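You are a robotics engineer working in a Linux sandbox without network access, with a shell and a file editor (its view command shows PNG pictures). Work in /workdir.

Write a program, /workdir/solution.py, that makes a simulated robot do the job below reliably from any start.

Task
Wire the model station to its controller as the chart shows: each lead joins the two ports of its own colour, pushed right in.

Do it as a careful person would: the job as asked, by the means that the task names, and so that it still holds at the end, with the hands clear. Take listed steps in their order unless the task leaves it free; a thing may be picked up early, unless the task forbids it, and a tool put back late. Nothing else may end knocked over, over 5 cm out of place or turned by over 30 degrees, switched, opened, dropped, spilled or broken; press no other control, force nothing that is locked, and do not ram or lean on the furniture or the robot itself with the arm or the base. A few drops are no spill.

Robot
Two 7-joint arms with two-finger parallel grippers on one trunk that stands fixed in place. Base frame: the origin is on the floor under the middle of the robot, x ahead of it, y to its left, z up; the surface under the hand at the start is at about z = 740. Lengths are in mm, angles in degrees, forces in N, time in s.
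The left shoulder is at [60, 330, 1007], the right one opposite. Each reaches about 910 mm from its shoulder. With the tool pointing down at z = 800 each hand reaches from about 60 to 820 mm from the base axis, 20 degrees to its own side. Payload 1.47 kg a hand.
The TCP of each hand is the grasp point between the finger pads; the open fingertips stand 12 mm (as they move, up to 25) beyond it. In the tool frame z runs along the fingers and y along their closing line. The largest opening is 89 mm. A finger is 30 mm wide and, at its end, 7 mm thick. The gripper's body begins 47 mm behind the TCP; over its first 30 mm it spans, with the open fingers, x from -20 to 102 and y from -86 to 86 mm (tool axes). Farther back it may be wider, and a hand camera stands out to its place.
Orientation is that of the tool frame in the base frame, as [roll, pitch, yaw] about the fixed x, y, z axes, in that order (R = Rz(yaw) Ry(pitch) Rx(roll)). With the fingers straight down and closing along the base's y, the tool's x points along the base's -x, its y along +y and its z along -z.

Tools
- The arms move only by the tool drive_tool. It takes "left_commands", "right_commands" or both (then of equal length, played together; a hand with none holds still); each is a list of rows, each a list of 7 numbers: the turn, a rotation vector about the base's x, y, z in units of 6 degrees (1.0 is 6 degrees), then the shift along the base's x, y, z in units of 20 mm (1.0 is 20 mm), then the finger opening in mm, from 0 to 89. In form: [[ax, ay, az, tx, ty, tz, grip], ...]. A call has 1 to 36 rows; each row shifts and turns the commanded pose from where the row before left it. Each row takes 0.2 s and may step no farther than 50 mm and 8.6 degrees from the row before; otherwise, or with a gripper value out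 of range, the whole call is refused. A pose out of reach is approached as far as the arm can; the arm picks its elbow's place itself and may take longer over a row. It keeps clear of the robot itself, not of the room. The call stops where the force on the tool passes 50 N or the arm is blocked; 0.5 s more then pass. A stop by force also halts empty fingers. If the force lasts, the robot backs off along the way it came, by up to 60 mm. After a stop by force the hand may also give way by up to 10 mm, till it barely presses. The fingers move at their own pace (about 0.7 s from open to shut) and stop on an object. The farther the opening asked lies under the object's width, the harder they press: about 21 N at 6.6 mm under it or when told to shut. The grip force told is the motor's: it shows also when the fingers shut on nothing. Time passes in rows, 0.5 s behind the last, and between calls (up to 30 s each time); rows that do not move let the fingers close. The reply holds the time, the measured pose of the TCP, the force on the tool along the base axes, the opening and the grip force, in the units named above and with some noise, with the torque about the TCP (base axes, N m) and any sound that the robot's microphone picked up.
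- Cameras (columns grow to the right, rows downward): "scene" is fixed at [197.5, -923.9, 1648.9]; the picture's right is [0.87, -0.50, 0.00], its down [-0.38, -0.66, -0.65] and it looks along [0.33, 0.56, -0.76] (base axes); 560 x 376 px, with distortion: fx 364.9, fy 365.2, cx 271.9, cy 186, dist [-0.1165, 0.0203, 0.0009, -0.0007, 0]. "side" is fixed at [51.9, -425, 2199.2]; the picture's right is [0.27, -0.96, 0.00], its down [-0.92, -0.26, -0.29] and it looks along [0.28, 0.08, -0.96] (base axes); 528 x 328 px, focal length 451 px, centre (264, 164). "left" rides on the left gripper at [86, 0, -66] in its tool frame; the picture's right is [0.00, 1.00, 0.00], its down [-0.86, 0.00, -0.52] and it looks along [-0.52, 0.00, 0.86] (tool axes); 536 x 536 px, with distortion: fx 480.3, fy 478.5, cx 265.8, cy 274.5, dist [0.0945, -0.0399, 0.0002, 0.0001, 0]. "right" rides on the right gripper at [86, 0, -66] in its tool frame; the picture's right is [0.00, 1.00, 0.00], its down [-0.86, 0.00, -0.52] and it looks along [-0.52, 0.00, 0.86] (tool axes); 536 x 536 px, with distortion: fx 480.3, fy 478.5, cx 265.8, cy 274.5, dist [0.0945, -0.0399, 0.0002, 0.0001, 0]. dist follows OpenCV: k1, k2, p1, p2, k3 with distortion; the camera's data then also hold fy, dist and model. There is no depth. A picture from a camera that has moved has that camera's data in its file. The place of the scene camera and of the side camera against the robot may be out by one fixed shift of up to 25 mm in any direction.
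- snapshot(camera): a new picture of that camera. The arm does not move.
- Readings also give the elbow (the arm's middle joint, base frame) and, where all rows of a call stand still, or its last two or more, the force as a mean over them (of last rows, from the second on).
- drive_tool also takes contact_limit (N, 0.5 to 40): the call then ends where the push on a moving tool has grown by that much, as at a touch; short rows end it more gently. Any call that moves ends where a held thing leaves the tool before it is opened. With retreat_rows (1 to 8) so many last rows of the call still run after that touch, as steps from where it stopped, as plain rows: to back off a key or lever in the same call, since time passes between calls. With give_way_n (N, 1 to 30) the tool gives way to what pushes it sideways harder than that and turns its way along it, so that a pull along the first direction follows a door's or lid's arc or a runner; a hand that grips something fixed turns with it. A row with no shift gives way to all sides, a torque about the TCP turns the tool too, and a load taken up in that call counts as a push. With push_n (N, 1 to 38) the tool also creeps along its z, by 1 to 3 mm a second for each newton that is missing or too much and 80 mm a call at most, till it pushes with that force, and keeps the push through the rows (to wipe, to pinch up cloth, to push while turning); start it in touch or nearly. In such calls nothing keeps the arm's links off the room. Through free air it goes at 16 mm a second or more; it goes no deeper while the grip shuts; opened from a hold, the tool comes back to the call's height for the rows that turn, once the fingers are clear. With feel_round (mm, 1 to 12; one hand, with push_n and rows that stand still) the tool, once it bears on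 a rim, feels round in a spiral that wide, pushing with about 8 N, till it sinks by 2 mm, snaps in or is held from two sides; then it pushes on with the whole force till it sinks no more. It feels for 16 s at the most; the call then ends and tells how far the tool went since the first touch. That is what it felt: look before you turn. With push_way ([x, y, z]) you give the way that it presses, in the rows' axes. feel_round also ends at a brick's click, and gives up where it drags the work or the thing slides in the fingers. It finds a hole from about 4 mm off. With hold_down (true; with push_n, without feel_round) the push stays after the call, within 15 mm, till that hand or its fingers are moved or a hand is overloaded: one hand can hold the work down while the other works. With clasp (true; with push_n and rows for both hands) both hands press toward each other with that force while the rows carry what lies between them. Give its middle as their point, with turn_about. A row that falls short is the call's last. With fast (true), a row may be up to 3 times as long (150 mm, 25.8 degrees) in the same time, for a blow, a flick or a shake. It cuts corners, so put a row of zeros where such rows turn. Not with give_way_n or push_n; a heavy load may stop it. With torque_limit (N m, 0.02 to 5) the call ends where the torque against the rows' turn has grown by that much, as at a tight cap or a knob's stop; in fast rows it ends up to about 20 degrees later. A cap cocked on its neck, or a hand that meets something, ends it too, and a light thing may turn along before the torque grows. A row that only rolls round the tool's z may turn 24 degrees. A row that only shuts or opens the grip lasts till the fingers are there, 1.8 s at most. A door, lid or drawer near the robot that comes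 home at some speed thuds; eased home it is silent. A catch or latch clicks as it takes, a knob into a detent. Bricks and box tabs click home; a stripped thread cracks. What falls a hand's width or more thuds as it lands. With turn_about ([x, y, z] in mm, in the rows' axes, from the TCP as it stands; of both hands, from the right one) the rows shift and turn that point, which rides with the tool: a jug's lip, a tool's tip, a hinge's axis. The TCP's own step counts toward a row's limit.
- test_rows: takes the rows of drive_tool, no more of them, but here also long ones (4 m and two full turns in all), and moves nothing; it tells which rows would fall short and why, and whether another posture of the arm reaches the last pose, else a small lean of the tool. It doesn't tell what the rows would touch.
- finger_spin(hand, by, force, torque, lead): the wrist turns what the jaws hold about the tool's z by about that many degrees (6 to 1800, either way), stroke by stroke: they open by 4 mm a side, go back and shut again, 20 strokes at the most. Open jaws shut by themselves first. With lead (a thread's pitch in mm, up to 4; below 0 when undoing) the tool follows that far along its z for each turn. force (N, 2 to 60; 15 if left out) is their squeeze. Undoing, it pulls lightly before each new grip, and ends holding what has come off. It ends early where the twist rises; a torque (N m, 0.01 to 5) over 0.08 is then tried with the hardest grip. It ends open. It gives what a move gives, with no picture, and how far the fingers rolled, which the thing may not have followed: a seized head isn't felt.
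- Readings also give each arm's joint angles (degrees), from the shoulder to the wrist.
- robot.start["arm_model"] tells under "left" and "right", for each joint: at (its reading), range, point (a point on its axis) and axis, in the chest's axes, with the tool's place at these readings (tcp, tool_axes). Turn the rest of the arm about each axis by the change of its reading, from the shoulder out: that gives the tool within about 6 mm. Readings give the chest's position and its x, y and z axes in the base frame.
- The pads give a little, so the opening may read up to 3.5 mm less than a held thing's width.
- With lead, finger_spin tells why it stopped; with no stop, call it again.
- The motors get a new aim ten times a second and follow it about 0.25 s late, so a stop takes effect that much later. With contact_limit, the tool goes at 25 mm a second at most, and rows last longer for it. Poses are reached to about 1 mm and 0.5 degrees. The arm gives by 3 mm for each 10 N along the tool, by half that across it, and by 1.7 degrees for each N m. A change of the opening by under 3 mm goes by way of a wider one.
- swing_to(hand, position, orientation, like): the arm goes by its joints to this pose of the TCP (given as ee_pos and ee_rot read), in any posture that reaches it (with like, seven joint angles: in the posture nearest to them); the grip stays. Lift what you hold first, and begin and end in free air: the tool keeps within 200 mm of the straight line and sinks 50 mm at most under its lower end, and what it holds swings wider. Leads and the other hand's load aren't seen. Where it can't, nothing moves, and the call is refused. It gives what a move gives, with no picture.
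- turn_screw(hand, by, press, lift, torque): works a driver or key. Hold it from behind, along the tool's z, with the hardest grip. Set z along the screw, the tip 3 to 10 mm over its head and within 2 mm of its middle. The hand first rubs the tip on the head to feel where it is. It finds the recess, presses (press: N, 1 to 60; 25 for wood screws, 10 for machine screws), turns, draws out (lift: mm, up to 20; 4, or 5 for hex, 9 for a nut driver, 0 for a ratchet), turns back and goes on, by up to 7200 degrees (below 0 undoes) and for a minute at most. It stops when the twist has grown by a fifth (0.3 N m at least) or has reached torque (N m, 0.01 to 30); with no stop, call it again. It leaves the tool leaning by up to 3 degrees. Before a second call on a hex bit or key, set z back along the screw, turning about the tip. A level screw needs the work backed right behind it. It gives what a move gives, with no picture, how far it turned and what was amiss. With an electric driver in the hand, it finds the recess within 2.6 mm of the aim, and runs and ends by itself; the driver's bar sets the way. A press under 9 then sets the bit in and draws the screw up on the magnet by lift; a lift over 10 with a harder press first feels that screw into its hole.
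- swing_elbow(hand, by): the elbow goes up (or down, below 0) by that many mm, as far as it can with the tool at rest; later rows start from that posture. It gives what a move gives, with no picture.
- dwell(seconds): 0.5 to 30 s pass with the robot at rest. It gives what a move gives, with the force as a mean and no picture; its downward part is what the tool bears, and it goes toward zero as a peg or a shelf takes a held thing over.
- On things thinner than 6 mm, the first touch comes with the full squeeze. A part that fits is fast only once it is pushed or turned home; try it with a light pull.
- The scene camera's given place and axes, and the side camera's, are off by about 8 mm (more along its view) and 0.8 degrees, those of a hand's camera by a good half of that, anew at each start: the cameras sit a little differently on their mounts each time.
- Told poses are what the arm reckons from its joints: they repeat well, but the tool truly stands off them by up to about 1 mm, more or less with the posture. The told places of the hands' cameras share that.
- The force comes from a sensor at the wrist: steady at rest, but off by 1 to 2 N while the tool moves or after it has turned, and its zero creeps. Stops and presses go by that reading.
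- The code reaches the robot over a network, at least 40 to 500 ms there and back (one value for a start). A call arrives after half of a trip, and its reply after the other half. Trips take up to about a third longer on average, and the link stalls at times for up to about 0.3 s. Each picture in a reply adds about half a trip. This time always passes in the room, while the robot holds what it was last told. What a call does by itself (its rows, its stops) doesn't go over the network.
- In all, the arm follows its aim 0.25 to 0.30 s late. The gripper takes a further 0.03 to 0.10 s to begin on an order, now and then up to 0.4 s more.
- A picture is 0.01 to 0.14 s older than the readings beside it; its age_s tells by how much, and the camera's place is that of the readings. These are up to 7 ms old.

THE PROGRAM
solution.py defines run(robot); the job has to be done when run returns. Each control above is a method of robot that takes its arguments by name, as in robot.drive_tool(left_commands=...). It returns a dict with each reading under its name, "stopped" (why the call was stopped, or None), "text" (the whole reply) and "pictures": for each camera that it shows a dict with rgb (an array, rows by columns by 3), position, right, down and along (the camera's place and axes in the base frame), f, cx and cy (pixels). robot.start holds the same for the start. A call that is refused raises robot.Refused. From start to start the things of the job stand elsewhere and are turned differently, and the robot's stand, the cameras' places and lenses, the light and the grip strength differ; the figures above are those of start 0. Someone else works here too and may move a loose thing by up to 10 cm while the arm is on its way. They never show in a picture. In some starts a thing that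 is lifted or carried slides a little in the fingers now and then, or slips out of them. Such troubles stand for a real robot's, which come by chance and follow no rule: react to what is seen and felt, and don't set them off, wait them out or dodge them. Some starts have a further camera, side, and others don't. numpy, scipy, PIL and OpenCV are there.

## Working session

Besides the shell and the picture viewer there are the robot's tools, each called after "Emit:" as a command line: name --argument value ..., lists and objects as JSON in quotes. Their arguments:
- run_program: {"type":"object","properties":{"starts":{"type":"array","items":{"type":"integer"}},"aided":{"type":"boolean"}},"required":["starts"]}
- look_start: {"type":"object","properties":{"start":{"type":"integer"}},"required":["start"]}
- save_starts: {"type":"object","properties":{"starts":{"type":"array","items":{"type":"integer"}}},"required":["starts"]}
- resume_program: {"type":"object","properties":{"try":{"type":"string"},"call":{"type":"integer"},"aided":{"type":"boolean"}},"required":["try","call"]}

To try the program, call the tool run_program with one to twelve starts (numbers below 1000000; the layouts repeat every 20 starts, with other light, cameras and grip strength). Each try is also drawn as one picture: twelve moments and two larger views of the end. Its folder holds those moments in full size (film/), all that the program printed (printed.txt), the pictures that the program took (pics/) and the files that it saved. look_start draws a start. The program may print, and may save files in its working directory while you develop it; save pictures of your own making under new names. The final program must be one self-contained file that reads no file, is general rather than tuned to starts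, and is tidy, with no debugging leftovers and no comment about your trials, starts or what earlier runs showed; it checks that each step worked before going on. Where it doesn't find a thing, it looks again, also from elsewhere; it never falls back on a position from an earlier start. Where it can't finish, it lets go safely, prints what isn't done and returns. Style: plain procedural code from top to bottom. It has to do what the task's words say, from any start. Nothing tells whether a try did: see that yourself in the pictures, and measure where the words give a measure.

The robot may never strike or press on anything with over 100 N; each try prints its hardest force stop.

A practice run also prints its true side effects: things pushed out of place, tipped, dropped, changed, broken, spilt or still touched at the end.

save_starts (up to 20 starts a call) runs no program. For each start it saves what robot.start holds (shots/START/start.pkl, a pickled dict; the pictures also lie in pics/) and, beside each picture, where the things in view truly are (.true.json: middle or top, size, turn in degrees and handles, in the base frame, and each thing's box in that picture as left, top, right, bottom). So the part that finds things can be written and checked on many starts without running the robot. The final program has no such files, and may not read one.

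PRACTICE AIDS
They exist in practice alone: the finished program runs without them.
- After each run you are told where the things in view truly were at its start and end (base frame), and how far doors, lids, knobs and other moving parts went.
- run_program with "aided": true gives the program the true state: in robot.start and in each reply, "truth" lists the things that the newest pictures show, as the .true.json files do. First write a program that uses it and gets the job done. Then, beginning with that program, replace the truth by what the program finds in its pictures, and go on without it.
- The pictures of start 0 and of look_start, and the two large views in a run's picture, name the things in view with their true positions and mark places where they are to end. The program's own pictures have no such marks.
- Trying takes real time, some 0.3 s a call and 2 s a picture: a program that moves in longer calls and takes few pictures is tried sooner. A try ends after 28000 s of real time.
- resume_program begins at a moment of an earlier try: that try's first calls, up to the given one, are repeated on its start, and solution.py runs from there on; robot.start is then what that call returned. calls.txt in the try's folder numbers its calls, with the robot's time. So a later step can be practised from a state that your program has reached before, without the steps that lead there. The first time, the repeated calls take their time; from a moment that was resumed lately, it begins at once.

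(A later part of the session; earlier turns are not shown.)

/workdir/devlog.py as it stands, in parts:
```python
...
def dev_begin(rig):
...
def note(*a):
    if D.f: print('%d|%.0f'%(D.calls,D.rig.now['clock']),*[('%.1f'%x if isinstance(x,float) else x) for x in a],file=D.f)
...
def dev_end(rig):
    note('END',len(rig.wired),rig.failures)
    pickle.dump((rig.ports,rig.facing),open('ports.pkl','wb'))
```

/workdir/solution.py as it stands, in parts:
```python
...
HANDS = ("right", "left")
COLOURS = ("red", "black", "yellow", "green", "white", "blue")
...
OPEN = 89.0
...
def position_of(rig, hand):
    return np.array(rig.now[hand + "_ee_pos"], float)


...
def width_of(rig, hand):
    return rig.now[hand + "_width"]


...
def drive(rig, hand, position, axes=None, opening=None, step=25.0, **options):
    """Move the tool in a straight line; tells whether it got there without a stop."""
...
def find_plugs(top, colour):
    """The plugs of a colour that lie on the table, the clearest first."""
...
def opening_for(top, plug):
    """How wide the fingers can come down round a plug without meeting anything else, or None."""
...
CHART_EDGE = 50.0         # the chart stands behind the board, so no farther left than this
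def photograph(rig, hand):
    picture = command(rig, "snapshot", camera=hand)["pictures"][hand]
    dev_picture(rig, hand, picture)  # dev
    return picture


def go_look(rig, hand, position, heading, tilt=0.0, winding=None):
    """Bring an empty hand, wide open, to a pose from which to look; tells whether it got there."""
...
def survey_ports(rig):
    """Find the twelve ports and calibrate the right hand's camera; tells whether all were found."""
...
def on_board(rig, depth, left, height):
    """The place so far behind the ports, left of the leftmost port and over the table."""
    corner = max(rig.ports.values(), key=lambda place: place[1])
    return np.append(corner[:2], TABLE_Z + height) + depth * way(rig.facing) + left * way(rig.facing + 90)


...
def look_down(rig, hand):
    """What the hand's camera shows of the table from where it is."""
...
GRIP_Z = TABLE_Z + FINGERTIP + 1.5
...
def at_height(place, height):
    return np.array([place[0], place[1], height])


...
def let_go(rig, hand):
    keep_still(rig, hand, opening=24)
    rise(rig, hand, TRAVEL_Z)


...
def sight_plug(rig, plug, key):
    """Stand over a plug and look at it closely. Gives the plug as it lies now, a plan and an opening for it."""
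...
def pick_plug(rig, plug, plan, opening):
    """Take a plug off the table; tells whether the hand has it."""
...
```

View /workdir/v/m.png

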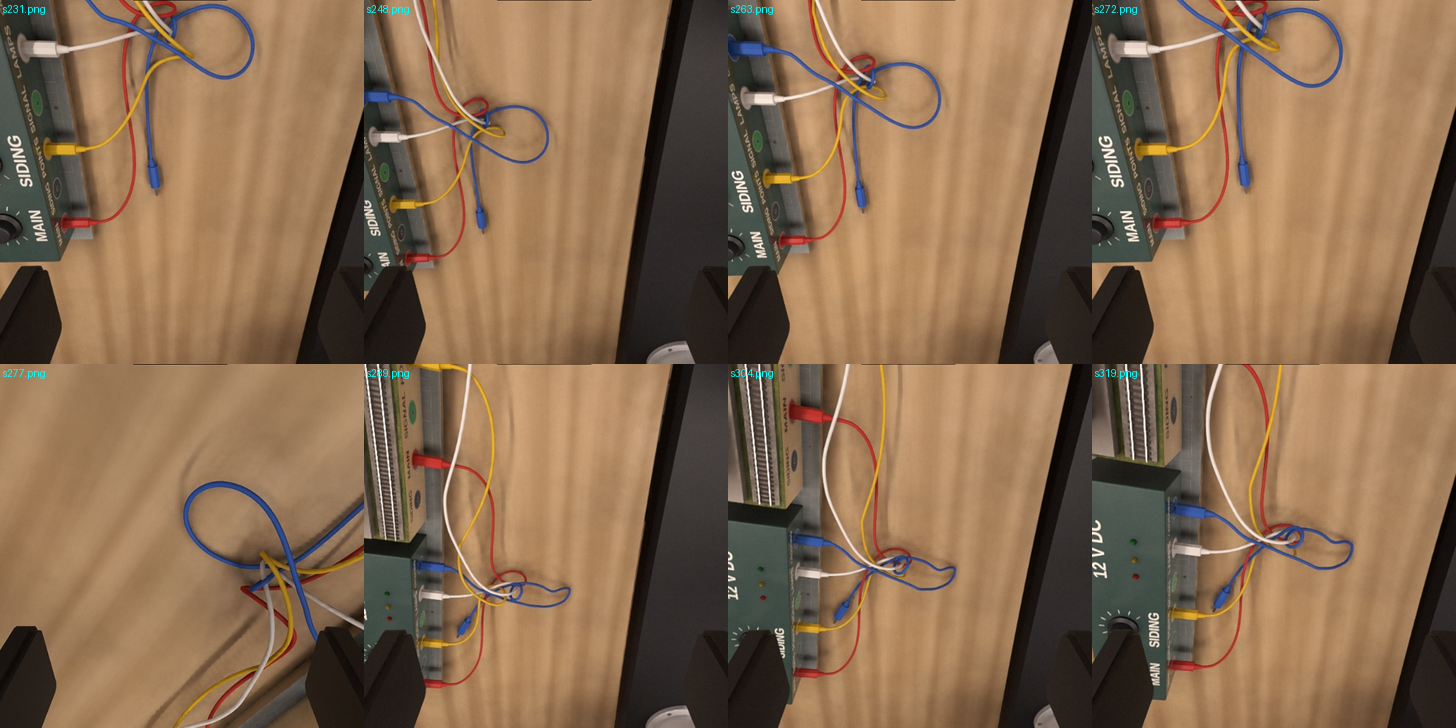

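```bash
cd /workdir && cat runs/00[67]*/log.txt | grep -E ">>|REFUSED" | sed -E 's/^[0-9]+\|[0-9]+ +//; s/[0-9.-]+/N/g' | cut -c1-130 | sort | uniq -c | sort -rn | head -20; echo; for d in runs/007*; do echo $d; grep -E "feel" $d/log.txt | awk '{printf "%s/%s/%s ", $3,$5,($0 ~ /True/ ? "S" : "-")}'; echo; grep "port offset" $d/log.txt | sed -E 's/.*offset //' | tr '\n' ' ' | sed -E 's/ +/ /g; s/ 0\. \]/]/g' | cut -c1-330; echo; grep -E " shut " $d/log.txt | awk '{printf "%s ", $3}'; echo; done
```

```text
     71 >> drive_tool ["stopped in row N (left hand): the force on the tool changed by as much as was asked; the commanded pose now lies o
      5 >> drive_tool ['left hand out of reach, approached as far as the arm can: row N (row N: the arm is stretched; short by N mm and N 
      1 REFUSED swing_to it found no way there; nothing moved {'position': array([ N, N, N]), 'like': array([ N, N,   N, N,   N,  N, N])}
      1 REFUSED swing_to it found no way there; nothing moved {'position': array([ N, N,  N]), 'like': array([N,  N, N, N,  N,  N, N])}
      1 REFUSED swing_to it found no way there; nothing moved {'position': array([ N, N,  N]), 'like': array([ N,   N, N,  N,   N,   N,  N
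      1 REFUSED swing_to it found no way there; nothing moved {'position': array([ N,  N, N]), 'like': array([ N,  N,    N,  N,    N,   N,
      1 REFUSED swing_to it found no way there; nothing moved {'position': array([ N,  N, N]), 'like': array([ N,   N,   N,  N,  N,   N, N
      1 >> drive_tool ["stopped in row N (right hand): the force on the tool changed by as much as was asked; the commanded pose now lies 

runs/007_start1
16/-1.6/S 16/-1.7/S 16/-2.1/S 16/-1.5/S 16/-1.2/S 16/-0.2/S 16/-0.7/S 
[-0.2 0.4] [-0.3 0.] [-0.2 -0.1] [-1.2 0.1] [0.1 0.2] [-0.6 0.] [ 0.6 -0.] None None None None None None None None None None None None None None None None 

12.0 12.0 12.4 12.0 12.0 12.4 12.4 12.0 12.4 12.0 12.4 12.4 12.4 12.4 12.4 
runs/007_start10
16/-1.5/S 16/-1.0/S 16/-1.1/S 16/4.9/- 20/0.0/S 16/-1.0/S 16/-0.7/S 16/-1.1/S 16/-1.0/S 16/-1.5/S 16/-0.7/S 
[1.3 0.9] [0.3 1.] [0.3 1.5] [0.2 0.9] [0.5 1.1] [0.5 1.] [0. 1.1] [0.6 1.] [0.7 1.5] [0.8 1.1] 

12.4 12.4 12.4 12.4 12.4 12.4 12.1 12.4 12.4 12.4 
runs/007_start18
16/-2.1/S 16/-0.9/S 16/0.5/S 16/-0.7/S 16/-0.6/S 16/-1.3/S 16/-0.7/S 16/-1.4/S 16/-0.2/S 16/-1.6/S 16/0.3/S 16/-1.6/S 
[-0.4 0.4] [-0.2 0.3] [-0.2 0.1] [0.1 0.4] [-0.1 0.4] [ 0.2 -0.1] [-0.4 0.2] [0.1 0.4] [-0.5 0.2] [0.2 0.1] [0.1 0.2] [0.3 0.1] 

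12.4 12.4 12.0 12.4 12.4 12.4 12.4 12.4 12.4 12.4 12.4 12.4 
runs/007_start3
16/-0.6/S 16/-0.8/S 16/-1.1/S 16/0.5/S 16/-2.2/S 16/0.4/S 16/-3.3/S 16/0.3/S 16/-1.6/S 16/0.3/S 16/-2.2/S 16/0.1/S 
[0.2 0.] [-0.1 0.2] [0.3 0.1] [-0.2 0.3] [-0.2 0.6] [-0.1 0.2] [0.1 0.4] [0.3 0.3] [0.1 0.5] [0.1 0.2] [0.3 0.5] [0.1 0.2] 

12.5 12.5 12.5 12.2 12.5 12.2 12.5 12.2 12.5 12.5 12.5 12.5 12.5 
runs/007_start5
16/-0.8/S 16/0.0/S 16/-2.0/S 16/-0.1/S 16/-2.4/S 16/-0.6/S 16/-0.9/S 16/1.1/S 16/-1.9/S 16/0.3/S 
[ 0.3 -0.4] [0.3 0.1] [ 0.1 -0.4] [ 0. -0.1] [ 0.2 -0.4] [ 0.4 -0.1] [ 0.2 -0.5] [ 0.4 -0.] [ 0.4 -0.5] [0.4 0.2] 

11.8 12.6 11.8 11.8 11.8 11.8 11.8 12.6 11.8 12.6 
runs/007_start6
16/-1.7/S 16/-0.5/S 16/-2.4/S 16/-1.5/S 16/-2.7/S 16/-1.6/S 16/-0.7/S 16/-1.3/S 16/-1.7/S 16/-1.4/S 16/-1.0/S 16/-0.9/S 
[0.5 0.] [0.4 0.6] [-0.3 -0.2] [-0.5 0.9] [-0.3 -0.2] [0.2 0.5] [0.9 0.] [0.5 0.7] [0.8 0.1] [0.3 0.7] [ 0.8 -0.] [0.2 0.5] 

12.2 12.2 12.5 12.5 12.2 12.5 12.5 12.5 12.2 12.5 12.5 12.5 
runs/007_start8
16/-1.4/S 16/-3.7/S 16/-1.9/S 16/-3.4/S 16/-0.5/S 16/-3.0/S 16/-1.0/- 16/-1.6/S 16/-2.0/S 16/-2.0/S 16/-3.6/S 
[-1.1 0.3] [-1.3 -0.4] [-1.1 0.7] [-1.6 -0.2] [-0.6 0.6] [-1. 0.4] [-1.4 0.4] [-0.8 0.4] [-1. 0.2] [-1.3 0.3] [-1.3 0.2] 

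12.0 12.4 12.0 12.0 12.4 12.4 12.4 2.7 12.4 12.0 12.4 12.4 
runs/007_start9
16/1.1/S 16/0.3/S 16/1.1/S 16/-0.7/S 16/1.4/S 16/-2.0/S 16/1.4/S 16/-1.6/S 16/1.6/S 16/0.0/S 16/-1.8/S 16/0.0/S 
[1. 0.3] [2. 1.4] [2.3 2.2] [1.4 1.] [2.3 2.3] [1.8 0.4] [2.5 2.6] [1.3 1.4] [2.4 2.4] [2.3 1.6] [0.3 1.4] [1.5 1.6] 

12.2 12.2 12.2 12.2 12.2 12.2 12.2 12.2 11.9 12.2 11.9 12.2 
```

```bash
cd /workdir && cat build.py && cat truth.py | head -30 && cat shots/0/pics/*left*.true.json 2>/dev/null | head -c 1500; ls shots | head -30; ls start0/pics
```

```text
import glob,sys
src=''.join(open(f).read() for f in sorted(glob.glob('/workdir/parts/*.py')))
if 'final' in sys.argv:
    src=''.join(l for l in src.splitlines(True) if not l.rstrip().endswith('# dev'))
else:
    src=src.replace('\nHANDS = ','\nimport sys; sys.path.insert(0,"/workdir"); from devlog import *\nHANDS = ',1)
open('/workdir/solution.py','w').write(src)
import json,glob
def things(i):
    out=[]
    for f in glob.glob(f'shots/{i}/pics/*.true.json'):
        for t in json.load(open(f))['things']:
            if not any(o['name']==t['name'] and o['centre']==t['centre'] for o in out): out.append(t)
    return out
{"time_s": 0.0, "things": [{"name": "yellow lead", "centre": [714.0, -52.0, 743.0], "corners": [[611.0, -67.0, 745.0], [836.0, -76.0, 746.0], [841.0, -37.0, 746.0], [617.0, -23.0, 742.0]], "top_z": 746.0, "box": [100, 334, 187, 489]}, {"name": "yellow plug", "centre": [864.0, -40.0, 746.0], "size": [12.0, 12.0, 51.0], "yaw": 82.0, "tilt": 90, "foot_top_z": [739.0, 753.0], "box": [166, 485, 176, 512]}, {"name": "yellow plug", "centre": [859.0, -79.0, 746.0], "size": [12.0, 12.0, 51.0], "yaw": 82.0, "tilt": 90, "foot_top_z": [739.0, 753.0], "box": [134, 483, 144, 511]}, {"name": "red lead", "centre": [252.0, -243.0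, 742.0], "corners": [[229.0, -117.0, 746.0], [232.0, -345.0, 742.0], [277.0, -343.0, 742.0], [269.0, -121.0, 746.0]], "top_z": 746.0}, {"name": "red plug", "centre": [231.0, -94.0, 746.0], "size": [12.0, 12.0, 51.0], "yaw": 175.0, "tilt": 90, "foot_top_z": [739.0, 753.0]}, {"name": "red plug", "centre": [271.0, -97.0, 746.0], "size": [12.0, 12.0, 51.0], "yaw": 175.0, "tilt": 90, "foot_top_z": [739.0, 753.0]}, {"name": "blue lead", "centre": [343.0, -299.0, 742.0], "corners": [[306.0, -177.0, 746.0], [335.0, -403.0, 742.0], [379.0, -396.0, 742.0], [345.0, -175.0, 746.0]], "top_z": 746.0}, {"name": "blue plug", "centre": [305.0, -153.0, 746.0], "size": [12.0, 12.0, 51.0], "yaw": -179.0, "tilt": 90, "foot_top_z": [739.0, 753.0]}, {"name": "blue plug", "centre": [345.0, -152.0, 746.0], "size": [12.0, 12.0, 51.0], "yaw": -179.0, "tilt": 90, "foot_top_z": [739.0, 753.0]}, 0
1
10
11
12
13
14
15
16
17
18
19
2
3
4
5
6
7
8
9
000_left.json
000_left.png
000_right.json
000_right.png
000_scene.json
000_scene.png
000_side.json
000_side.png
```

```bash
cd /workdir && cat > t_held.py <<'E'
import sys,re,cv2,numpy as np,glob
rows=[]
for d in sys.argv[1:]:
    ims=[]
    for l in open(d+'/log.txt'):
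        if 'port offset' in l:
            n=int(l.split('|')[0]); im=cv2.imread(f'{d}/s{n:03d}.png')
            ims.append(im[300:470,215:325])
    ims=ims[:13]; ims+= [np.zeros_like(ims[0])]*(13-len(ims))
    rows.append(np.hstack(ims))
cv2.imwrite('v/m.png',np.vstack(rows))
E
python3 t_held.py runs/007_start{3,5,6,8,9,10,18}
```

```text
(no output)
```

View /workdir/v/m.png

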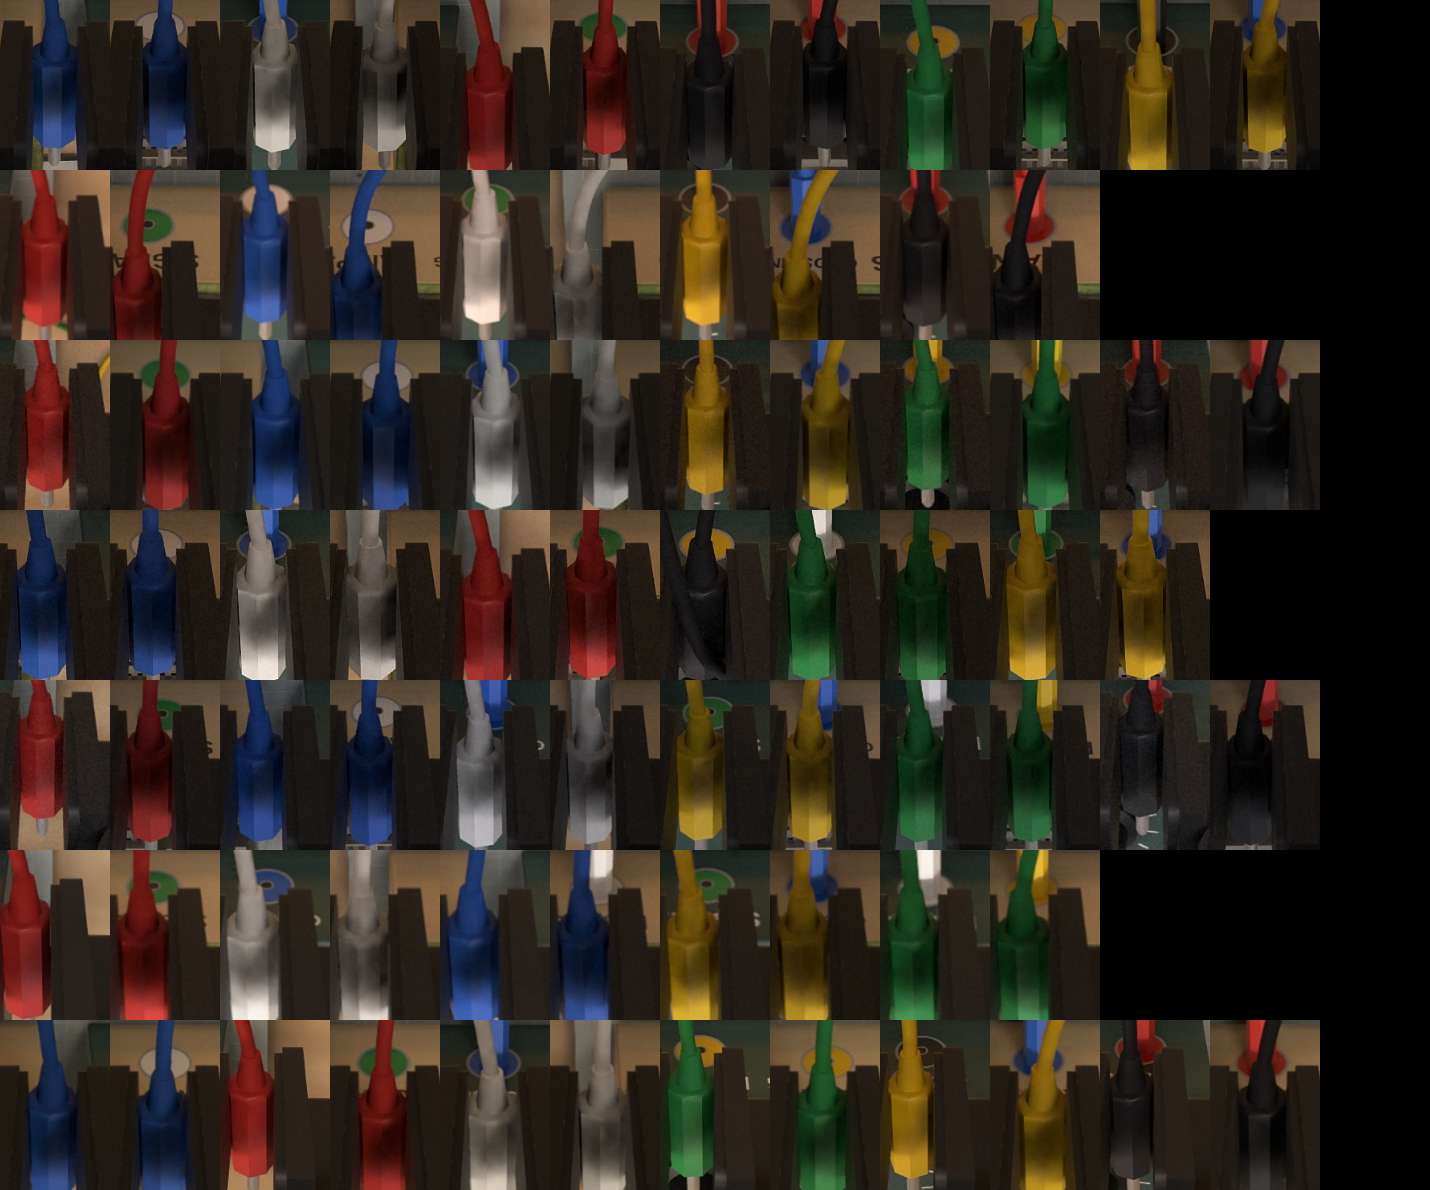

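```bash
cd /workdir && cat > probe1.py <<'E'

def run(robot):
    rig = SimpleNamespace(
        robot=robot, now=dict(robot.start), model=robot.start["arm_model"],
        opening={hand: OPEN for hand in HANDS}, errors={hand: np.zeros(6) for hand in HANDS},
        ports={}, facing=0.0, chart_edge=CHART_EDGE, wired=set(), failures={colour: 0 for colour in COLOURS})
    dev_begin(rig)
    survey_ports(rig)
    for rep in range(3):
        go_look(rig,"right",on_board(rig,-165,-190,310),rig.facing+90)
        top=look_down(rig,"right")
        plugs=[p for c in ("red","blue","white") for p in find_plugs(top,c) if opening_for(top,p)]
        note("seen",[(p.colour,p.place[:2].round().tolist()) for p in plugs])
        plug=plugs[0]
        key=("station",plug.colour)
        plug,plan,opening=sight_plug(rig,plug,key)
        if not opening or not pick_plug(rig,plug,plan,opening): continue
        hand=plan.hand; home=position_of(rig,hand)
        photograph(rig,hand); note("port offset")
        for i in range(2):
            for d in ([0,-150,60],[0,0,0]):
                drive(rig,hand,home+d,step=12)
                note("w",width_of(rig,hand))
            photograph(rig,hand); note("port offset")
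        drive(rig, hand, at_height(home, GRIP_Z + 25))
        drive(rig, hand, at_height(home, GRIP_Z + 1), step=5, contact_limit=4)
        let_go(rig,hand)
    dev_end(rig)
E
python3 build.py && cat probe1.py >> solution.py
```

```text
(no output)
```

Emit:
run_program --starts '[31,52,113,275,1016,5017,20043,77706]'

```text
start 31: the program ran to its end; ended at 124 s after 70 calls; force stops 0; side effects: none; picture: runs/008_start31/film.png
truly, at the start (base frame, mm): yellow lead middle [686.0, 148.0, 745.0]; yellow plug middle [833.0, 112.0, 746.0], turned 65.0 degrees; yellow plug middle [816.0, 76.0, 746.0], turned 65.0 degrees; red lead middle [243.0, -90.0, 742.0]; red plug middle [236.0, 61.0, 746.0], turned 169.0 degrees; red plug middle [275.0, 54.0, 746.0], turned 169.0 degrees; blue lead middle [344.0, -120.0, 742.0]; blue plug middle [311.0, 28.0, 746.0], turned 179.0 degrees; blue plug middle [351.0, 28.0, 746.0], turned 180.0 degrees; white lead middle [442.0, -120.0, 742.0]; white plug middle [398.0, 24.0, 746.0], turned -176.0 degrees; white plug middle [437.0, 28.0, 746.0], turned -176.0 degrees; black lead middle [601.0, 232.0, 744.0]; black plug middle [718.0, 328.0, 746.0], turned 119.0 degrees; black plug middle [738.0, 293.0, 746.0], turned 119.0 degrees; green lead middle [626.0, 136.0, 742.0]
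truly, at the end (base frame, mm): yellow lead middle [686.0, 148.0, 745.0]; yellow plug middle [833.0, 112.0, 746.0], turned 65.0 degrees; yellow plug middle [816.0, 76.0, 746.0], turned 65.0 degrees; red lead middle [254.0, -90.0, 743.0]; red plug middle [242.0, 59.0, 746.0], turned 162.0 degrees; red plug middle [277.0, 54.0, 746.0], turned 172.0 degrees; blue lead middle [344.0, -120.0, 743.0]; blue plug middle [311.0, 28.0, 746.0], turned 179.0 degrees; blue plug middle [350.0, 28.0, 746.0], turned 179.0 degrees; white lead middle [442.0, -120.0, 742.0]; white plug middle [398.0, 24.0, 746.0], turned -176.0 degrees; white plug middle [437.0, 28.0, 746.0], turned -176.0 degrees; black lead middle [601.0, 232.0, 744.0]; black plug middle [718.0, 328.0, 746.0], turned 119.0 degrees; black plug middle [738.0, 293.0, 746.0], turned 119.0 degrees; green lead middle [626.0, 136.0, 742.0]

start 52: the program ran to its end; ended at 144 s after 70 calls; force stops 0; side effects: none; picture: runs/008_start52/film.png
truly, at the start (base frame, mm): yellow lead middle [705.0, 29.0, 742.0]; yellow plug middle [845.0, -27.0, 746.0], turned 55.0 degrees; yellow plug middle [822.0, -60.0, 746.0], turned 55.0 degrees; red lead middle [254.0, -148.0, 744.0]; red plug middle [218.0, -1.0, 746.0], turned -179.0 degrees; red plug middle [258.0, 0.0, 746.0], turned -179.0 degrees; blue lead middle [328.0, -179.0, 742.0]; blue plug middle [305.0, -30.0, 746.0], turned 176.0 degrees; blue plug middle [345.0, -32.0, 746.0], turned 176.0 degrees; white lead middle [449.0, -188.0, 748.0]; white plug middle [398.0, -46.0, 746.0], turned -172.0 degrees; white plug middle [437.0, -40.0, 746.0], turned -172.0 degrees; black lead middle [672.0, 235.0, 744.0]; black plug middle [820.0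, 266.0, 746.0], turned 89.0 degrees; black plug middle [819.0, 226.0, 746.0], turned 89.0 degrees; green lead middle [740.0, 163.0, 742.0]
truly, at the end (base frame, mm): yellow lead middle [705.0, 29.0, 742.0]; yellow plug middle [845.0, -27.0, 746.0], turned 55.0 degrees; yellow plug middle [822.0, -60.0, 746.0], turned 55.0 degrees; red lead middle [240.0, -147.0, 743.0]; red plug middle [220.0, 1.0, 746.0], turned 176.0 degrees; red plug middle [258.0, 0.0, 746.0], turned -177.0 degrees; blue lead middle [328.0, -179.0, 743.0]; blue plug middle [304.0, -30.0, 746.0], turned 175.0 degrees; blue plug middle [344.0, -32.0, 746.0], turned 176.0 degrees; white lead middle [449.0, -188.0, 748.0]; white plug middle [398.0, -46.0, 746.0], turned -172.0 degrees; white plug middle [437.0, -40.0, 746.0], turned -172.0 degrees; black lead middle [672.0, 235.0, 744.0]; black plug middle [820.0, 266.0, 746.0], turned 89.0 degrees; black plug middle [819.0, 226.0, 746.0], turned 89.0 degrees; green lead middle [740.0, 163.0, 742.0]

start 113: the program ran to its end; ended at 134 s after 70 calls; force stops 0; side effects: none; picture: runs/008_start113/film.png
truly, at the start (base frame, mm): yellow lead middle [659.0, 81.0, 742.0]; yellow plug middle [801.0, 132.0, 746.0], turned 97.0 degrees; yellow plug middle [806.0, 93.0, 746.0], turned 97.0 degrees; red lead middle [276.0, -42.0, 744.0]; red plug middle [217.0, 96.0, 746.0], turned -167.0 degrees; red plug middle [256.0, 106.0, 746.0], turned -167.0 degrees; blue lead middle [342.0, -74.0, 742.0]; blue plug middle [308.0, 72.0, 746.0], turned -178.0 degrees; blue plug middle [348.0, 74.0, 746.0], turned -178.0 degrees; white lead middle [453.0, -33.0, 747.0]; white plug middle [394.0, 106.0, 746.0], turned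 -169.0 degrees; white plug middle [433.0, 114.0, 746.0], turned -169.0 degrees; black lead middle [720.0, 420.0, 716.0]; black plug middle [848.0, 372.0, 746.0], turned -117.0 degrees; black plug middle [829.0, 335.0, 746.0], turned 61.0 degrees; green lead middle [744.0, 266.0, 742.0]
truly, at the end (base frame, mm): yellow lead middle [659.0, 81.0, 742.0]; yellow plug middle [801.0, 132.0, 746.0], turned 97.0 degrees; yellow plug middle [806.0, 93.0, 746.0], turned 97.0 degrees; red lead middle [255.0, -46.0, 742.0]; red plug middle [219.0, 96.0, 746.0], turned -170.0 degrees; red plug middle [257.0, 106.0, 746.0], turned -170.0 degrees; blue lead middle [342.0, -74.0, 742.0]; blue plug middle [308.0, 72.0, 746.0], turned -179.0 degrees; blue plug middle [348.0, 74.0, 746.0], turned -178.0 degrees; white lead middle [453.0, -33.0, 747.0]; white plug middle [394.0, 106.0, 746.0], turned -169.0 degrees; white plug middle [433.0, 114.0, 746.0], turned -169.0 degrees; black lead middle [720.0, 420.0, 716.0]; black plug middle [848.0, 372.0, 746.0], turned -117.0 degrees; black plug middle [829.0, 335.0, 746.0], turned 61.0 degrees; green lead middle [744.0, 266.0, 742.0]

start 275: the program ran to its end; ended at 126 s after 70 calls; force stops 0; side effects: none; picture: runs/008_start275/film.png
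truly, at the start (base frame, mm): yellow lead middle [626.0, 54.0, 745.0]; yellow plug middle [733.0, 161.0, 746.0], turned 123.0 degrees; yellow plug middle [755.0, 128.0, 746.0], turned 123.0 degrees; red lead middle [266.0, -50.0, 743.0]; red plug middle [227.0, 96.0, 746.0], turned -177.0 degrees; red plug middle [267.0, 98.0, 746.0], turned -177.0 degrees; blue lead middle [345.0, -56.0, 743.0]; blue plug middle [304.0, 89.0, 746.0], turned -177.0 degrees; blue plug middle [344.0, 92.0, 746.0], turned -177.0 degrees; white lead middle [406.0, -59.0, 742.0]; white plug middle [378.0, 89.0, 746.0], turned 178.0 degrees; white plug middle [418.0, 88.0, 746.0], turned 178.0 degrees; black lead middle [632.0, 343.0, 742.0]; black plug middle [777.0, 386.0, 746.0], turned 94.0 degrees; black plug middle [780.0, 346.0, 746.0], turned 94.0 degrees; green lead middle [745.0, 197.0, 746.0]
truly, at the end (base frame, mm): yellow lead middle [626.0, 54.0, 745.0]; yellow plug middle [733.0, 161.0, 746.0], turned 123.0 degrees; yellow plug middle [755.0, 128.0, 746.0], turned 123.0 degrees; red lead middle [248.0, -51.0, 742.0]; red plug middle [224.0, 95.0, 746.0], turned -179.0 degrees; red plug middle [267.0, 98.0, 746.0], turned -179.0 degrees; blue lead middle [345.0, -56.0, 743.0]; blue plug middle [303.0, 89.0, 746.0], turned -178.0 degrees; blue plug middle [343.0, 92.0, 746.0], turned -177.0 degrees; white lead middle [406.0, -59.0, 742.0]; white plug middle [378.0, 89.0, 746.0], turned 178.0 degrees; white plug middle [418.0, 88.0, 746.0], turned 178.0 degrees; black lead middle [632.0, 343.0, 742.0]; black plug middle [777.0, 386.0, 746.0], turned 94.0 degrees; black plug middle [780.0, 346.0, 746.0], turned 94.0 degrees; green lead middle [745.0, 197.0, 746.0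]

start 1016: the program ran to its end; ended at 134 s after 70 calls; force stops 0; side effects: none; picture: runs/008_start1016/film.png
truly, at the start (base frame, mm): yellow lead middle [600.0, 80.0, 746.0]; yellow plug middle [731.0, 156.0, 746.0], turned 108.0 degrees; yellow plug middle [743.0, 119.0, 746.0], turned 108.0 degrees; red lead middle [254.0, -66.0, 742.0]; red plug middle [225.0, 82.0, 746.0], turned -177.0 degrees; red plug middle [264.0, 85.0, 746.0], turned -177.0 degrees; blue lead middle [312.0, -88.0, 744.0]; blue plug middle [305.0, 63.0, 746.0], turned 171.0 degrees; blue plug middle [345.0, 57.0, 746.0], turned 171.0 degrees; white lead middle [414.0, -82.0, 742.0]; white plug middle [380.0, 64.0, 746.0], turned -179.0 degrees; white plug middle [419.0, 65.0, 746.0], turned -179.0 degrees; black lead middle [615.0, 348.0, 742.0]; black plug middle [761.0, 384.0, 746.0], turned 91.0 degrees; black plug middle [762.0, 344.0, 746.0], turned 91.0 degrees; green lead middle [664.0, 169.0, 745.0]
truly, at the end (base frame, mm): yellow lead middle [600.0, 80.0, 746.0]; yellow plug middle [731.0, 156.0, 746.0], turned 108.0 degrees; yellow plug middle [743.0, 119.0, 746.0], turned 108.0 degrees; red lead middle [267.0, -66.0, 744.0]; red plug middle [225.0, 81.0, 746.0], turned 179.0 degrees; red plug middle [265.0, 83.0, 746.0], turned -176.0 degrees; blue lead middle [311.0, -88.0, 743.0]; blue plug middle [305.0, 63.0, 746.0], turned 170.0 degrees; blue plug middle [345.0, 57.0, 746.0], turned 171.0 degrees; white lead middle [414.0, -82.0, 742.0]; white plug middle [380.0, 64.0, 746.0], turned -179.0 degrees; white plug middle [419.0, 65.0, 746.0], turned -179.0 degrees; black lead middle [615.0, 348.0, 742.0]; black plug middle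 [761.0, 384.0, 746.0], turned 91.0 degrees; black plug middle [762.0, 344.0, 746.0], turned 91.0 degrees; green lead middle [664.0, 169.0, 745.0]

start 5017: the program ran to its end; ended at 155 s after 70 calls; force stops 0; side effects: red lead is still touched; picture: runs/008_start5017/film.png
truly, at the start (base frame, mm): yellow lead middle [634.0, 90.0, 742.0]; yellow plug middle [785.0, 91.0, 746.0], turned 77.0 degrees; yellow plug middle [777.0, 52.0, 746.0], turned 78.0 degrees; red lead middle [235.0, -74.0, 742.0]; red plug middle [238.0, 77.0, 746.0], turned 166.0 degrees; red plug middle [276.0, 68.0, 746.0], turned 166.0 degrees; blue lead middle [343.0, -70.0, 742.0]; blue plug middle [311.0, 77.0, 746.0], turned 179.0 degrees; blue plug middle [351.0, 77.0, 746.0], turned 180.0 degrees; white lead middle [445.0, -99.0, 745.0]; white plug middle [400.0, 45.0, 746.0], turned -175.0 degrees; white plug middle [440.0, 49.0, 746.0], turned -175.0 degrees; black lead middle [706.0, 408.0, 731.0]; black plug middle [844.0, 357.0, 746.0], turned -118.0 degrees; black plug middle [824.0, 321.0, 746.0], turned 61.0 degrees; green lead middle [667.0, 264.0, 742.0]
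truly, at the end (base frame, mm): yellow lead middle [634.0, 90.0, 742.0]; yellow plug middle [785.0, 91.0, 746.0], turned 77.0 degrees; yellow plug middle [777.0, 52.0, 746.0], turned 78.0 degrees; red lead middle [218.0, -68.0, 743.0]; red plug middle [239.0, 78.0, 746.0], turned 162.0 degrees; red plug middle [276.0, 68.0, 746.0], turned 166.0 degrees; blue lead middle [343.0, -70.0, 742.0]; blue plug middle [311.0, 77.0, 746.0], turned 179.0 degrees; blue plug middle [351.0, 77.0, 746.0], turned 180.0 degrees; white lead middle [445.0, -99.0, 745.0]; white plug middle [400.0, 45.0, 746.0], turned -175.0 degrees; white plug middle [440.0, 49.0, 746.0], turned -175.0 degrees; black lead middle [706.0, 408.0, 731.0]; black plug middle [844.0, 357.0, 746.0], turned -118.0 degrees; black plug middle [824.0, 321.0, 746.0], turned 61.0 degrees; green lead middle [667.0, 264.0, 742.0]

start 20043: the program ran to its end; ended at 128 s after 70 calls; force stops 0; side effects: red lead is still touched; picture: runs/008_start20043/film.png
truly, at the start (base frame, mm): yellow lead middle [687.0, 57.0, 742.0]; yellow plug middle [834.0, 91.0, 746.0], turned 90.0 degrees; yellow plug middle [834.0, 51.0, 746.0], turned 90.0 degrees; red lead middle [233.0, -94.0, 742.0]; red plug middle [260.0, 51.0, 746.0], turned 172.0 degrees; blue lead middle [356.0, -64.0, 743.0]; blue plug middle [308.0, 79.0, 746.0], turned -174.0 degrees; blue plug middle [348.0, 84.0, 746.0], turned -174.0 degrees; white lead middle [417.0, -101.0, 742.0]; white plug middle [388.0, 47.0, 746.0], turned 178.0 degrees; white plug middle [428.0, 46.0, 746.0], turned 178.0 degrees; black lead middle [583.0, 307.0, 742.0]; black plug middle [733.0, 328.0, 746.0], turned 85.0 degrees; black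 plug middle [730.0, 288.0, 746.0], turned 85.0 degrees; green lead middle [753.0, 125.0, 744.0]; green plug middle [902.0, 151.0, 746.0], turned 87.0 degrees
truly, at the end (base frame, mm): yellow lead middle [687.0, 57.0, 742.0]; yellow plug middle [834.0, 91.0, 746.0], turned 90.0 degrees; yellow plug middle [834.0, 51.0, 746.0], turned 90.0 degrees; red lead middle [215.0, -91.0, 742.0]; red plug middle [220.0, 57.0, 746.0], turned 161.0 degrees; red plug middle [259.0, 51.0, 746.0], turned 171.0 degrees; blue lead middle [356.0, -64.0, 743.0]; blue plug middle [308.0, 79.0, 746.0], turned -174.0 degrees; blue plug middle [348.0, 84.0, 746.0], turned -174.0 degrees; white lead middle [417.0, -101.0, 742.0]; white plug middle [388.0, 47.0, 746.0], turned 178.0 degrees; white plug middle [428.0, 46.0, 746.0], turned 178.0 degrees; black lead middle [583.0, 307.0, 742.0]; black plug middle [733.0, 328.0, 746.0], turned 85.0 degrees; black plug middle [730.0, 288.0, 746.0], turned 85.0 degrees; green lead middle [753.0, 125.0, 744.0]

start 77706: the program ran to its end; ended at 137 s after 70 calls; force stops 0; side effects: none; picture: runs/008_start77706/film.png
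truly, at the start (base frame, mm): yellow lead middle [598.0, 81.0, 742.0]; yellow plug middle [718.0, 172.0, 746.0], turned 114.0 degrees; yellow plug middle [735.0, 136.0, 746.0], turned 115.0 degrees; red lead middle [252.0, -44.0, 743.0]; red plug middle [227.0, 105.0, 746.0], turned 177.0 degrees; red plug middle [267.0, 103.0, 746.0], turned 177.0 degrees; blue lead middle [335.0, -100.0, 744.0]; blue plug middle [304.0, 48.0, 746.0], turned 179.0 degrees; blue plug middle [343.0, 48.0, 746.0], turned 180.0 degrees; white lead middle [404.0, -52.0, 742.0]; white plug middle [399.0, 99.0, 746.0], turned 169.0 degrees; white plug middle [438.0, 92.0, 746.0], turned 169.0 degrees; black lead middle [685.0, 357.0, 744.0]; black plug middle [834.0, 383.0, 746.0], turned 87.0 degrees; black plug middle [833.0, 344.0, 746.0], turned 87.0 degrees; green lead middle [752.0, 279.0, 742.0]
truly, at the end (base frame, mm): yellow lead middle [598.0, 81.0, 742.0]; yellow plug middle [718.0, 172.0, 746.0], turned 114.0 degrees; yellow plug middle [735.0, 136.0, 746.0], turned 115.0 degrees; red lead middle [260.0, -42.0, 744.0]; red plug middle [231.0, 104.0, 746.0], turned 167.0 degrees; red plug middle [267.0, 103.0, 746.0], turned 177.0 degrees; blue lead middle [335.0, -100.0, 744.0]; blue plug middle [303.0, 48.0, 746.0], turned 178.0 degrees; blue plug middle [343.0, 48.0, 746.0], turned 179.0 degrees; white lead middle [404.0, -52.0, 742.0]; white plug middle [399.0, 99.0, 746.0], turned 169.0 degrees; white plug middle [438.0, 92.0, 746.0], turned 169.0 degrees; black lead middle [685.0, 357.0, 744.0]; black plug middle [834.0, 383.0, 746.0], turned 87.0 degrees; black plug middle [833.0, 344.0, 746.0], turned 87.0 degrees; green lead middle [752.0, 279.0, 742.0]
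```

```bash
cd /workdir && for d in runs/008*; do echo $d $(grep -E " w " $d/log.txt | awk '{printf "%s ", $3}'); grep -E "seen|>>|REF" $d/log.txt | cut -c1-170; done; python3 t_held.py runs/008*
```

```text
runs/008_start1016 12.2 12.2 12.2 12.2 12.5 12.5 12.5 12.5 12.2 12.2 12.2 12.2
13|31 seen [('red', [226.0, 86.0]), ('red', [265.0, 90.0]), ('blue', [306.0, 68.0]), ('blue', [346.0, 62.0]), ('white', [382.0, 70.0]), ('white', [421.0, 70.0])]
33|70 seen [('red', [226.0, 86.0]), ('red', [265.0, 90.0]), ('blue', [306.0, 68.0]), ('blue', [346.0, 62.0]), ('white', [382.0, 70.0]), ('white', [421.0, 71.0])]
53|104 seen [('red', [266.0, 88.0]), ('red', [226.0, 84.0]), ('blue', [346.0, 62.0]), ('blue', [306.0, 67.0]), ('white', [382.0, 70.0]), ('white', [421.0, 70.0])]
runs/008_start113 11.9 11.9 11.9 11.9 11.9 11.9 11.9 11.9 12.4 12.4 11.9 11.9
13|34 seen [('red', [220.0, 94.0]), ('red', [258.0, 104.0]), ('blue', [311.0, 70.0]), ('blue', [350.0, 72.0]), ('white', [396.0, 106.0]), ('white', [435.0, 112.0])]
33|69 seen [('red', [221.0, 94.0]), ('red', [258.0, 103.0]), ('blue', [310.0, 70.0]), ('blue', [350.0, 72.0]), ('white', [396.0, 105.0]), ('white', [435.0, 113.0])]
53|104 seen [('red', [222.0, 94.0]), ('red', [258.0, 104.0]), ('blue', [310.0, 70.0]), ('blue', [350.0, 72.0]), ('white', [396.0, 106.0]), ('white', [436.0, 113.0])]
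runs/008_start20043 12.1 12.1 12.1 12.1 12.1 12.1 12.1 12.1 12.5 12.5 12.5 12.5
13|28 seen [('red', [218.0, 58.0]), ('red', [258.0, 54.0]), ('blue', [306.0, 82.0]), ('blue', [346.0, 87.0]), ('white', [386.0, 51.0]), ('white', [426.0, 50.0])]
33|63 seen [('red', [220.0, 59.0]), ('red', [259.0, 53.0]), ('blue', [308.0, 82.0]), ('blue', [347.0, 88.0]), ('white', [388.0, 51.0]), ('white', [428.0, 50.0])]
53|98 seen [('red', [220.0, 59.0]), ('red', [259.0, 52.0]), ('blue', [307.0, 82.0]), ('blue', [347.0, 86.0]), ('white', [388.0, 50.0]), ('white', [428.0, 50.0])]
runs/008_start275 12.0 12.0 12.0 12.0 12.0 12.0 12.0 12.0 12.0 12.0 12.0 12.0
13|32 seen [('red', [226.0, 98.0]), ('red', [266.0, 101.0]), ('blue', [304.0, 92.0]), ('blue', [343.0, 94.0]), ('white', [378.0, 93.0]), ('white', [418.0, 92.0])]
33|66 seen [('red', [224.0, 98.0]), ('red', [266.0, 101.0]), ('blue', [302.0, 92.0]), ('blue', [342.0, 94.0]), ('white', [378.0, 93.0]), ('white', [418.0, 92.0])]
53|98 seen [('red', [223.0, 98.0]), ('red', [265.0, 102.0]), ('blue', [302.0, 92.0]), ('blue', [342.0, 96.0]), ('white', [378.0, 93.0]), ('white', [417.0, 92.0])]
runs/008_start31 12.1 12.1 12.1 12.1 12.1 12.1 12.1 12.1 12.4 12.4 12.4 12.4
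13|28 seen [('red', [240.0, 62.0]), ('red', [279.0, 55.0]), ('blue', [314.0, 30.0]), ('blue', [354.0, 30.0]), ('white', [401.0, 28.0]), ('white', [441.0, 30.0])]
33|61 seen [('red', [244.0, 60.0]), ('red', [280.0, 55.0]), ('blue', [314.0, 29.0]), ('blue', [354.0, 30.0]), ('white', [442.0, 31.0]), ('white', [402.0, 28.0])]
53|94 seen [('red', [279.0, 54.0]), ('red', [247.0, 59.0]), ('blue', [314.0, 28.0]), ('blue', [354.0, 29.0]), ('white', [401.0, 26.0]), ('white', [441.0, 30.0])]
68|119    >> drive_tool ["stopped in row 5 (right hand): the force on the tool changed by as much as was asked; the commanded pose now lies on the row's line, as far alon
runs/008_start5017 11.9 11.9 11.9 11.9 12.4 12.4 11.9 11.9 12.4 12.4 12.4 12.4
13|37 seen [('red', [240.0, 72.0]), ('red', [278.0, 64.0]), ('blue', [312.0, 74.0]), ('blue', [351.0, 74.0]), ('white', [400.0, 42.0]), ('white', [440.0, 47.0])]
33|78 seen [('red', [240.0, 73.0]), ('red', [278.0, 64.0]), ('blue', [312.0, 73.0]), ('blue', [352.0, 74.0]), ('white', [400.0, 42.0]), ('white', [440.0, 46.0])]
53|118 seen [('red', [240.0, 75.0]), ('red', [278.0, 64.0]), ('blue', [312.0, 74.0]), ('blue', [352.0, 74.0]), ('white', [400.0, 42.0]), ('white', [440.0, 47.0])]
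runs/008_start52 11.9 11.9 11.9 11.9 12.2 12.2 12.2 12.2 12.2 12.2 12.2 12.2
13|32 seen [('red', [218.0, -2.0]), ('red', [258.0, 0.0]), ('blue', [305.0, -30.0]), ('blue', [344.0, -32.0]), ('white', [398.0, -44.0]), ('white', [437.0, -38.0])]
33|72 seen [('red', [258.0, 0.0]), ('red', [220.0, -1.0]), ('blue', [305.0, -30.0]), ('blue', [344.0, -32.0]), ('white', [438.0, -38.0]), ('white', [398.0, -44.0])]
53|109 seen [('red', [218.0, -1.0]), ('red', [258.0, -1.0]), ('blue', [304.0, -30.0]), ('blue', [344.0, -32.0]), ('white', [438.0, -38.0]), ('white', [398.0, -45.0])]
runs/008_start77706 12.0 12.0 12.0 12.0 12.5 12.5 12.5 12.5 12.0 12.0 12.0 12.0
13|35 seen [('red', [230.0, 106.0]), ('red', [269.0, 106.0]), ('blue', [306.0, 50.0]), ('blue', [346.0, 50.0]), ('white', [402.0, 103.0]), ('white', [440.0, 96.0])]
33|71 seen [('red', [232.0, 106.0]), ('red', [269.0, 105.0]), ('blue', [306.0, 50.0]), ('blue', [344.0, 50.0]), ('white', [402.0, 103.0]), ('white', [440.0, 96.0])]
53|106 seen [('red', [268.0, 106.0]), ('red', [234.0, 105.0]), ('blue', [306.0, 49.0]), ('blue', [344.0, 50.0]), ('white', [401.0, 102.0]), ('white', [440.0, 96.0])]
```

View /workdir/v/m.png

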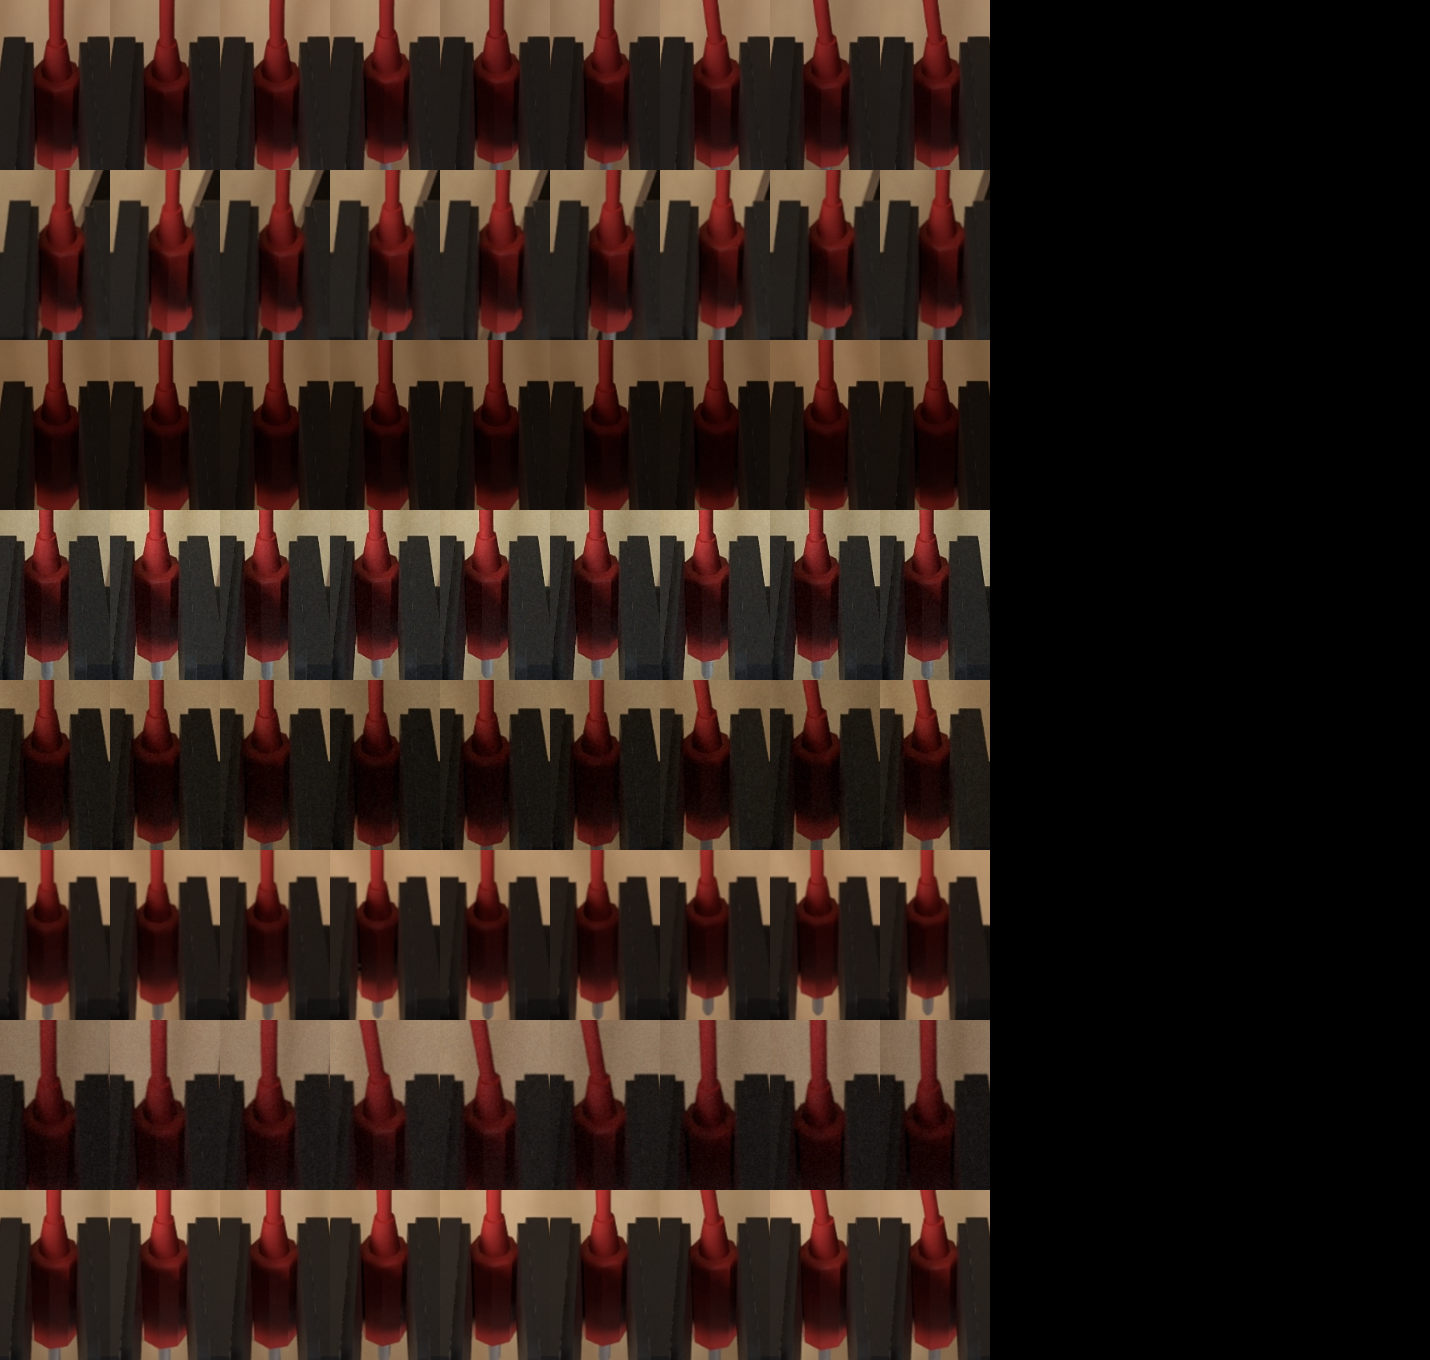

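```bash
cd /workdir && ls runs/008_start5017 runs/008_start5017/film | head -60; tail -4 runs/008_start5017/calls.txt; tail -3 runs/008_start5017/log.txt; tail -4 runs/008_start77706/calls.txt
```

```text
runs/008_start5017:
calls.txt
film
film.png
log.txt
pics
ports.pkl
printed.txt
s003.pkl
s003.png
s005.pkl
s005.png
s007.pkl
s007.png
s009.pkl
s009.png
s011.pkl
s011.png
s013.pkl
s013.png
s015.pkl
s015.png
s020.pkl
s020.png
s023.pkl
s023.png
s026.pkl
s026.png
s033.pkl
s033.png
s035.pkl
s035.png
s040.pkl
s040.png
s043.pkl
s043.png
s046.pkl
s046.png
s053.pkl
s053.png
s055.pkl
s055.png
s060.pkl
s060.png
s063.pkl
s063.png
s066.pkl
s066.png
solution.py
t013.png
t015.png
t033.png
t035.png
t053.png
t055.png

runs/008_start5017/film:
00_0s.png
01_11s.png
02_37s.png
67 149.4 s drive_tool
68 151.3 s drive_tool
69 152.6 s drive_tool
70 154.6 s drive_tool
65|147 w 12.4
66|147 port offset
70|155 END 0 {'red': 0, 'black': 0, 'yellow': 0, 'green': 0, 'white': 0, 'blue': 0}
67 132.6 s drive_tool
68 134.3 s drive_tool
69 135.4 s drive_tool
70 137.1 s drive_tool
```

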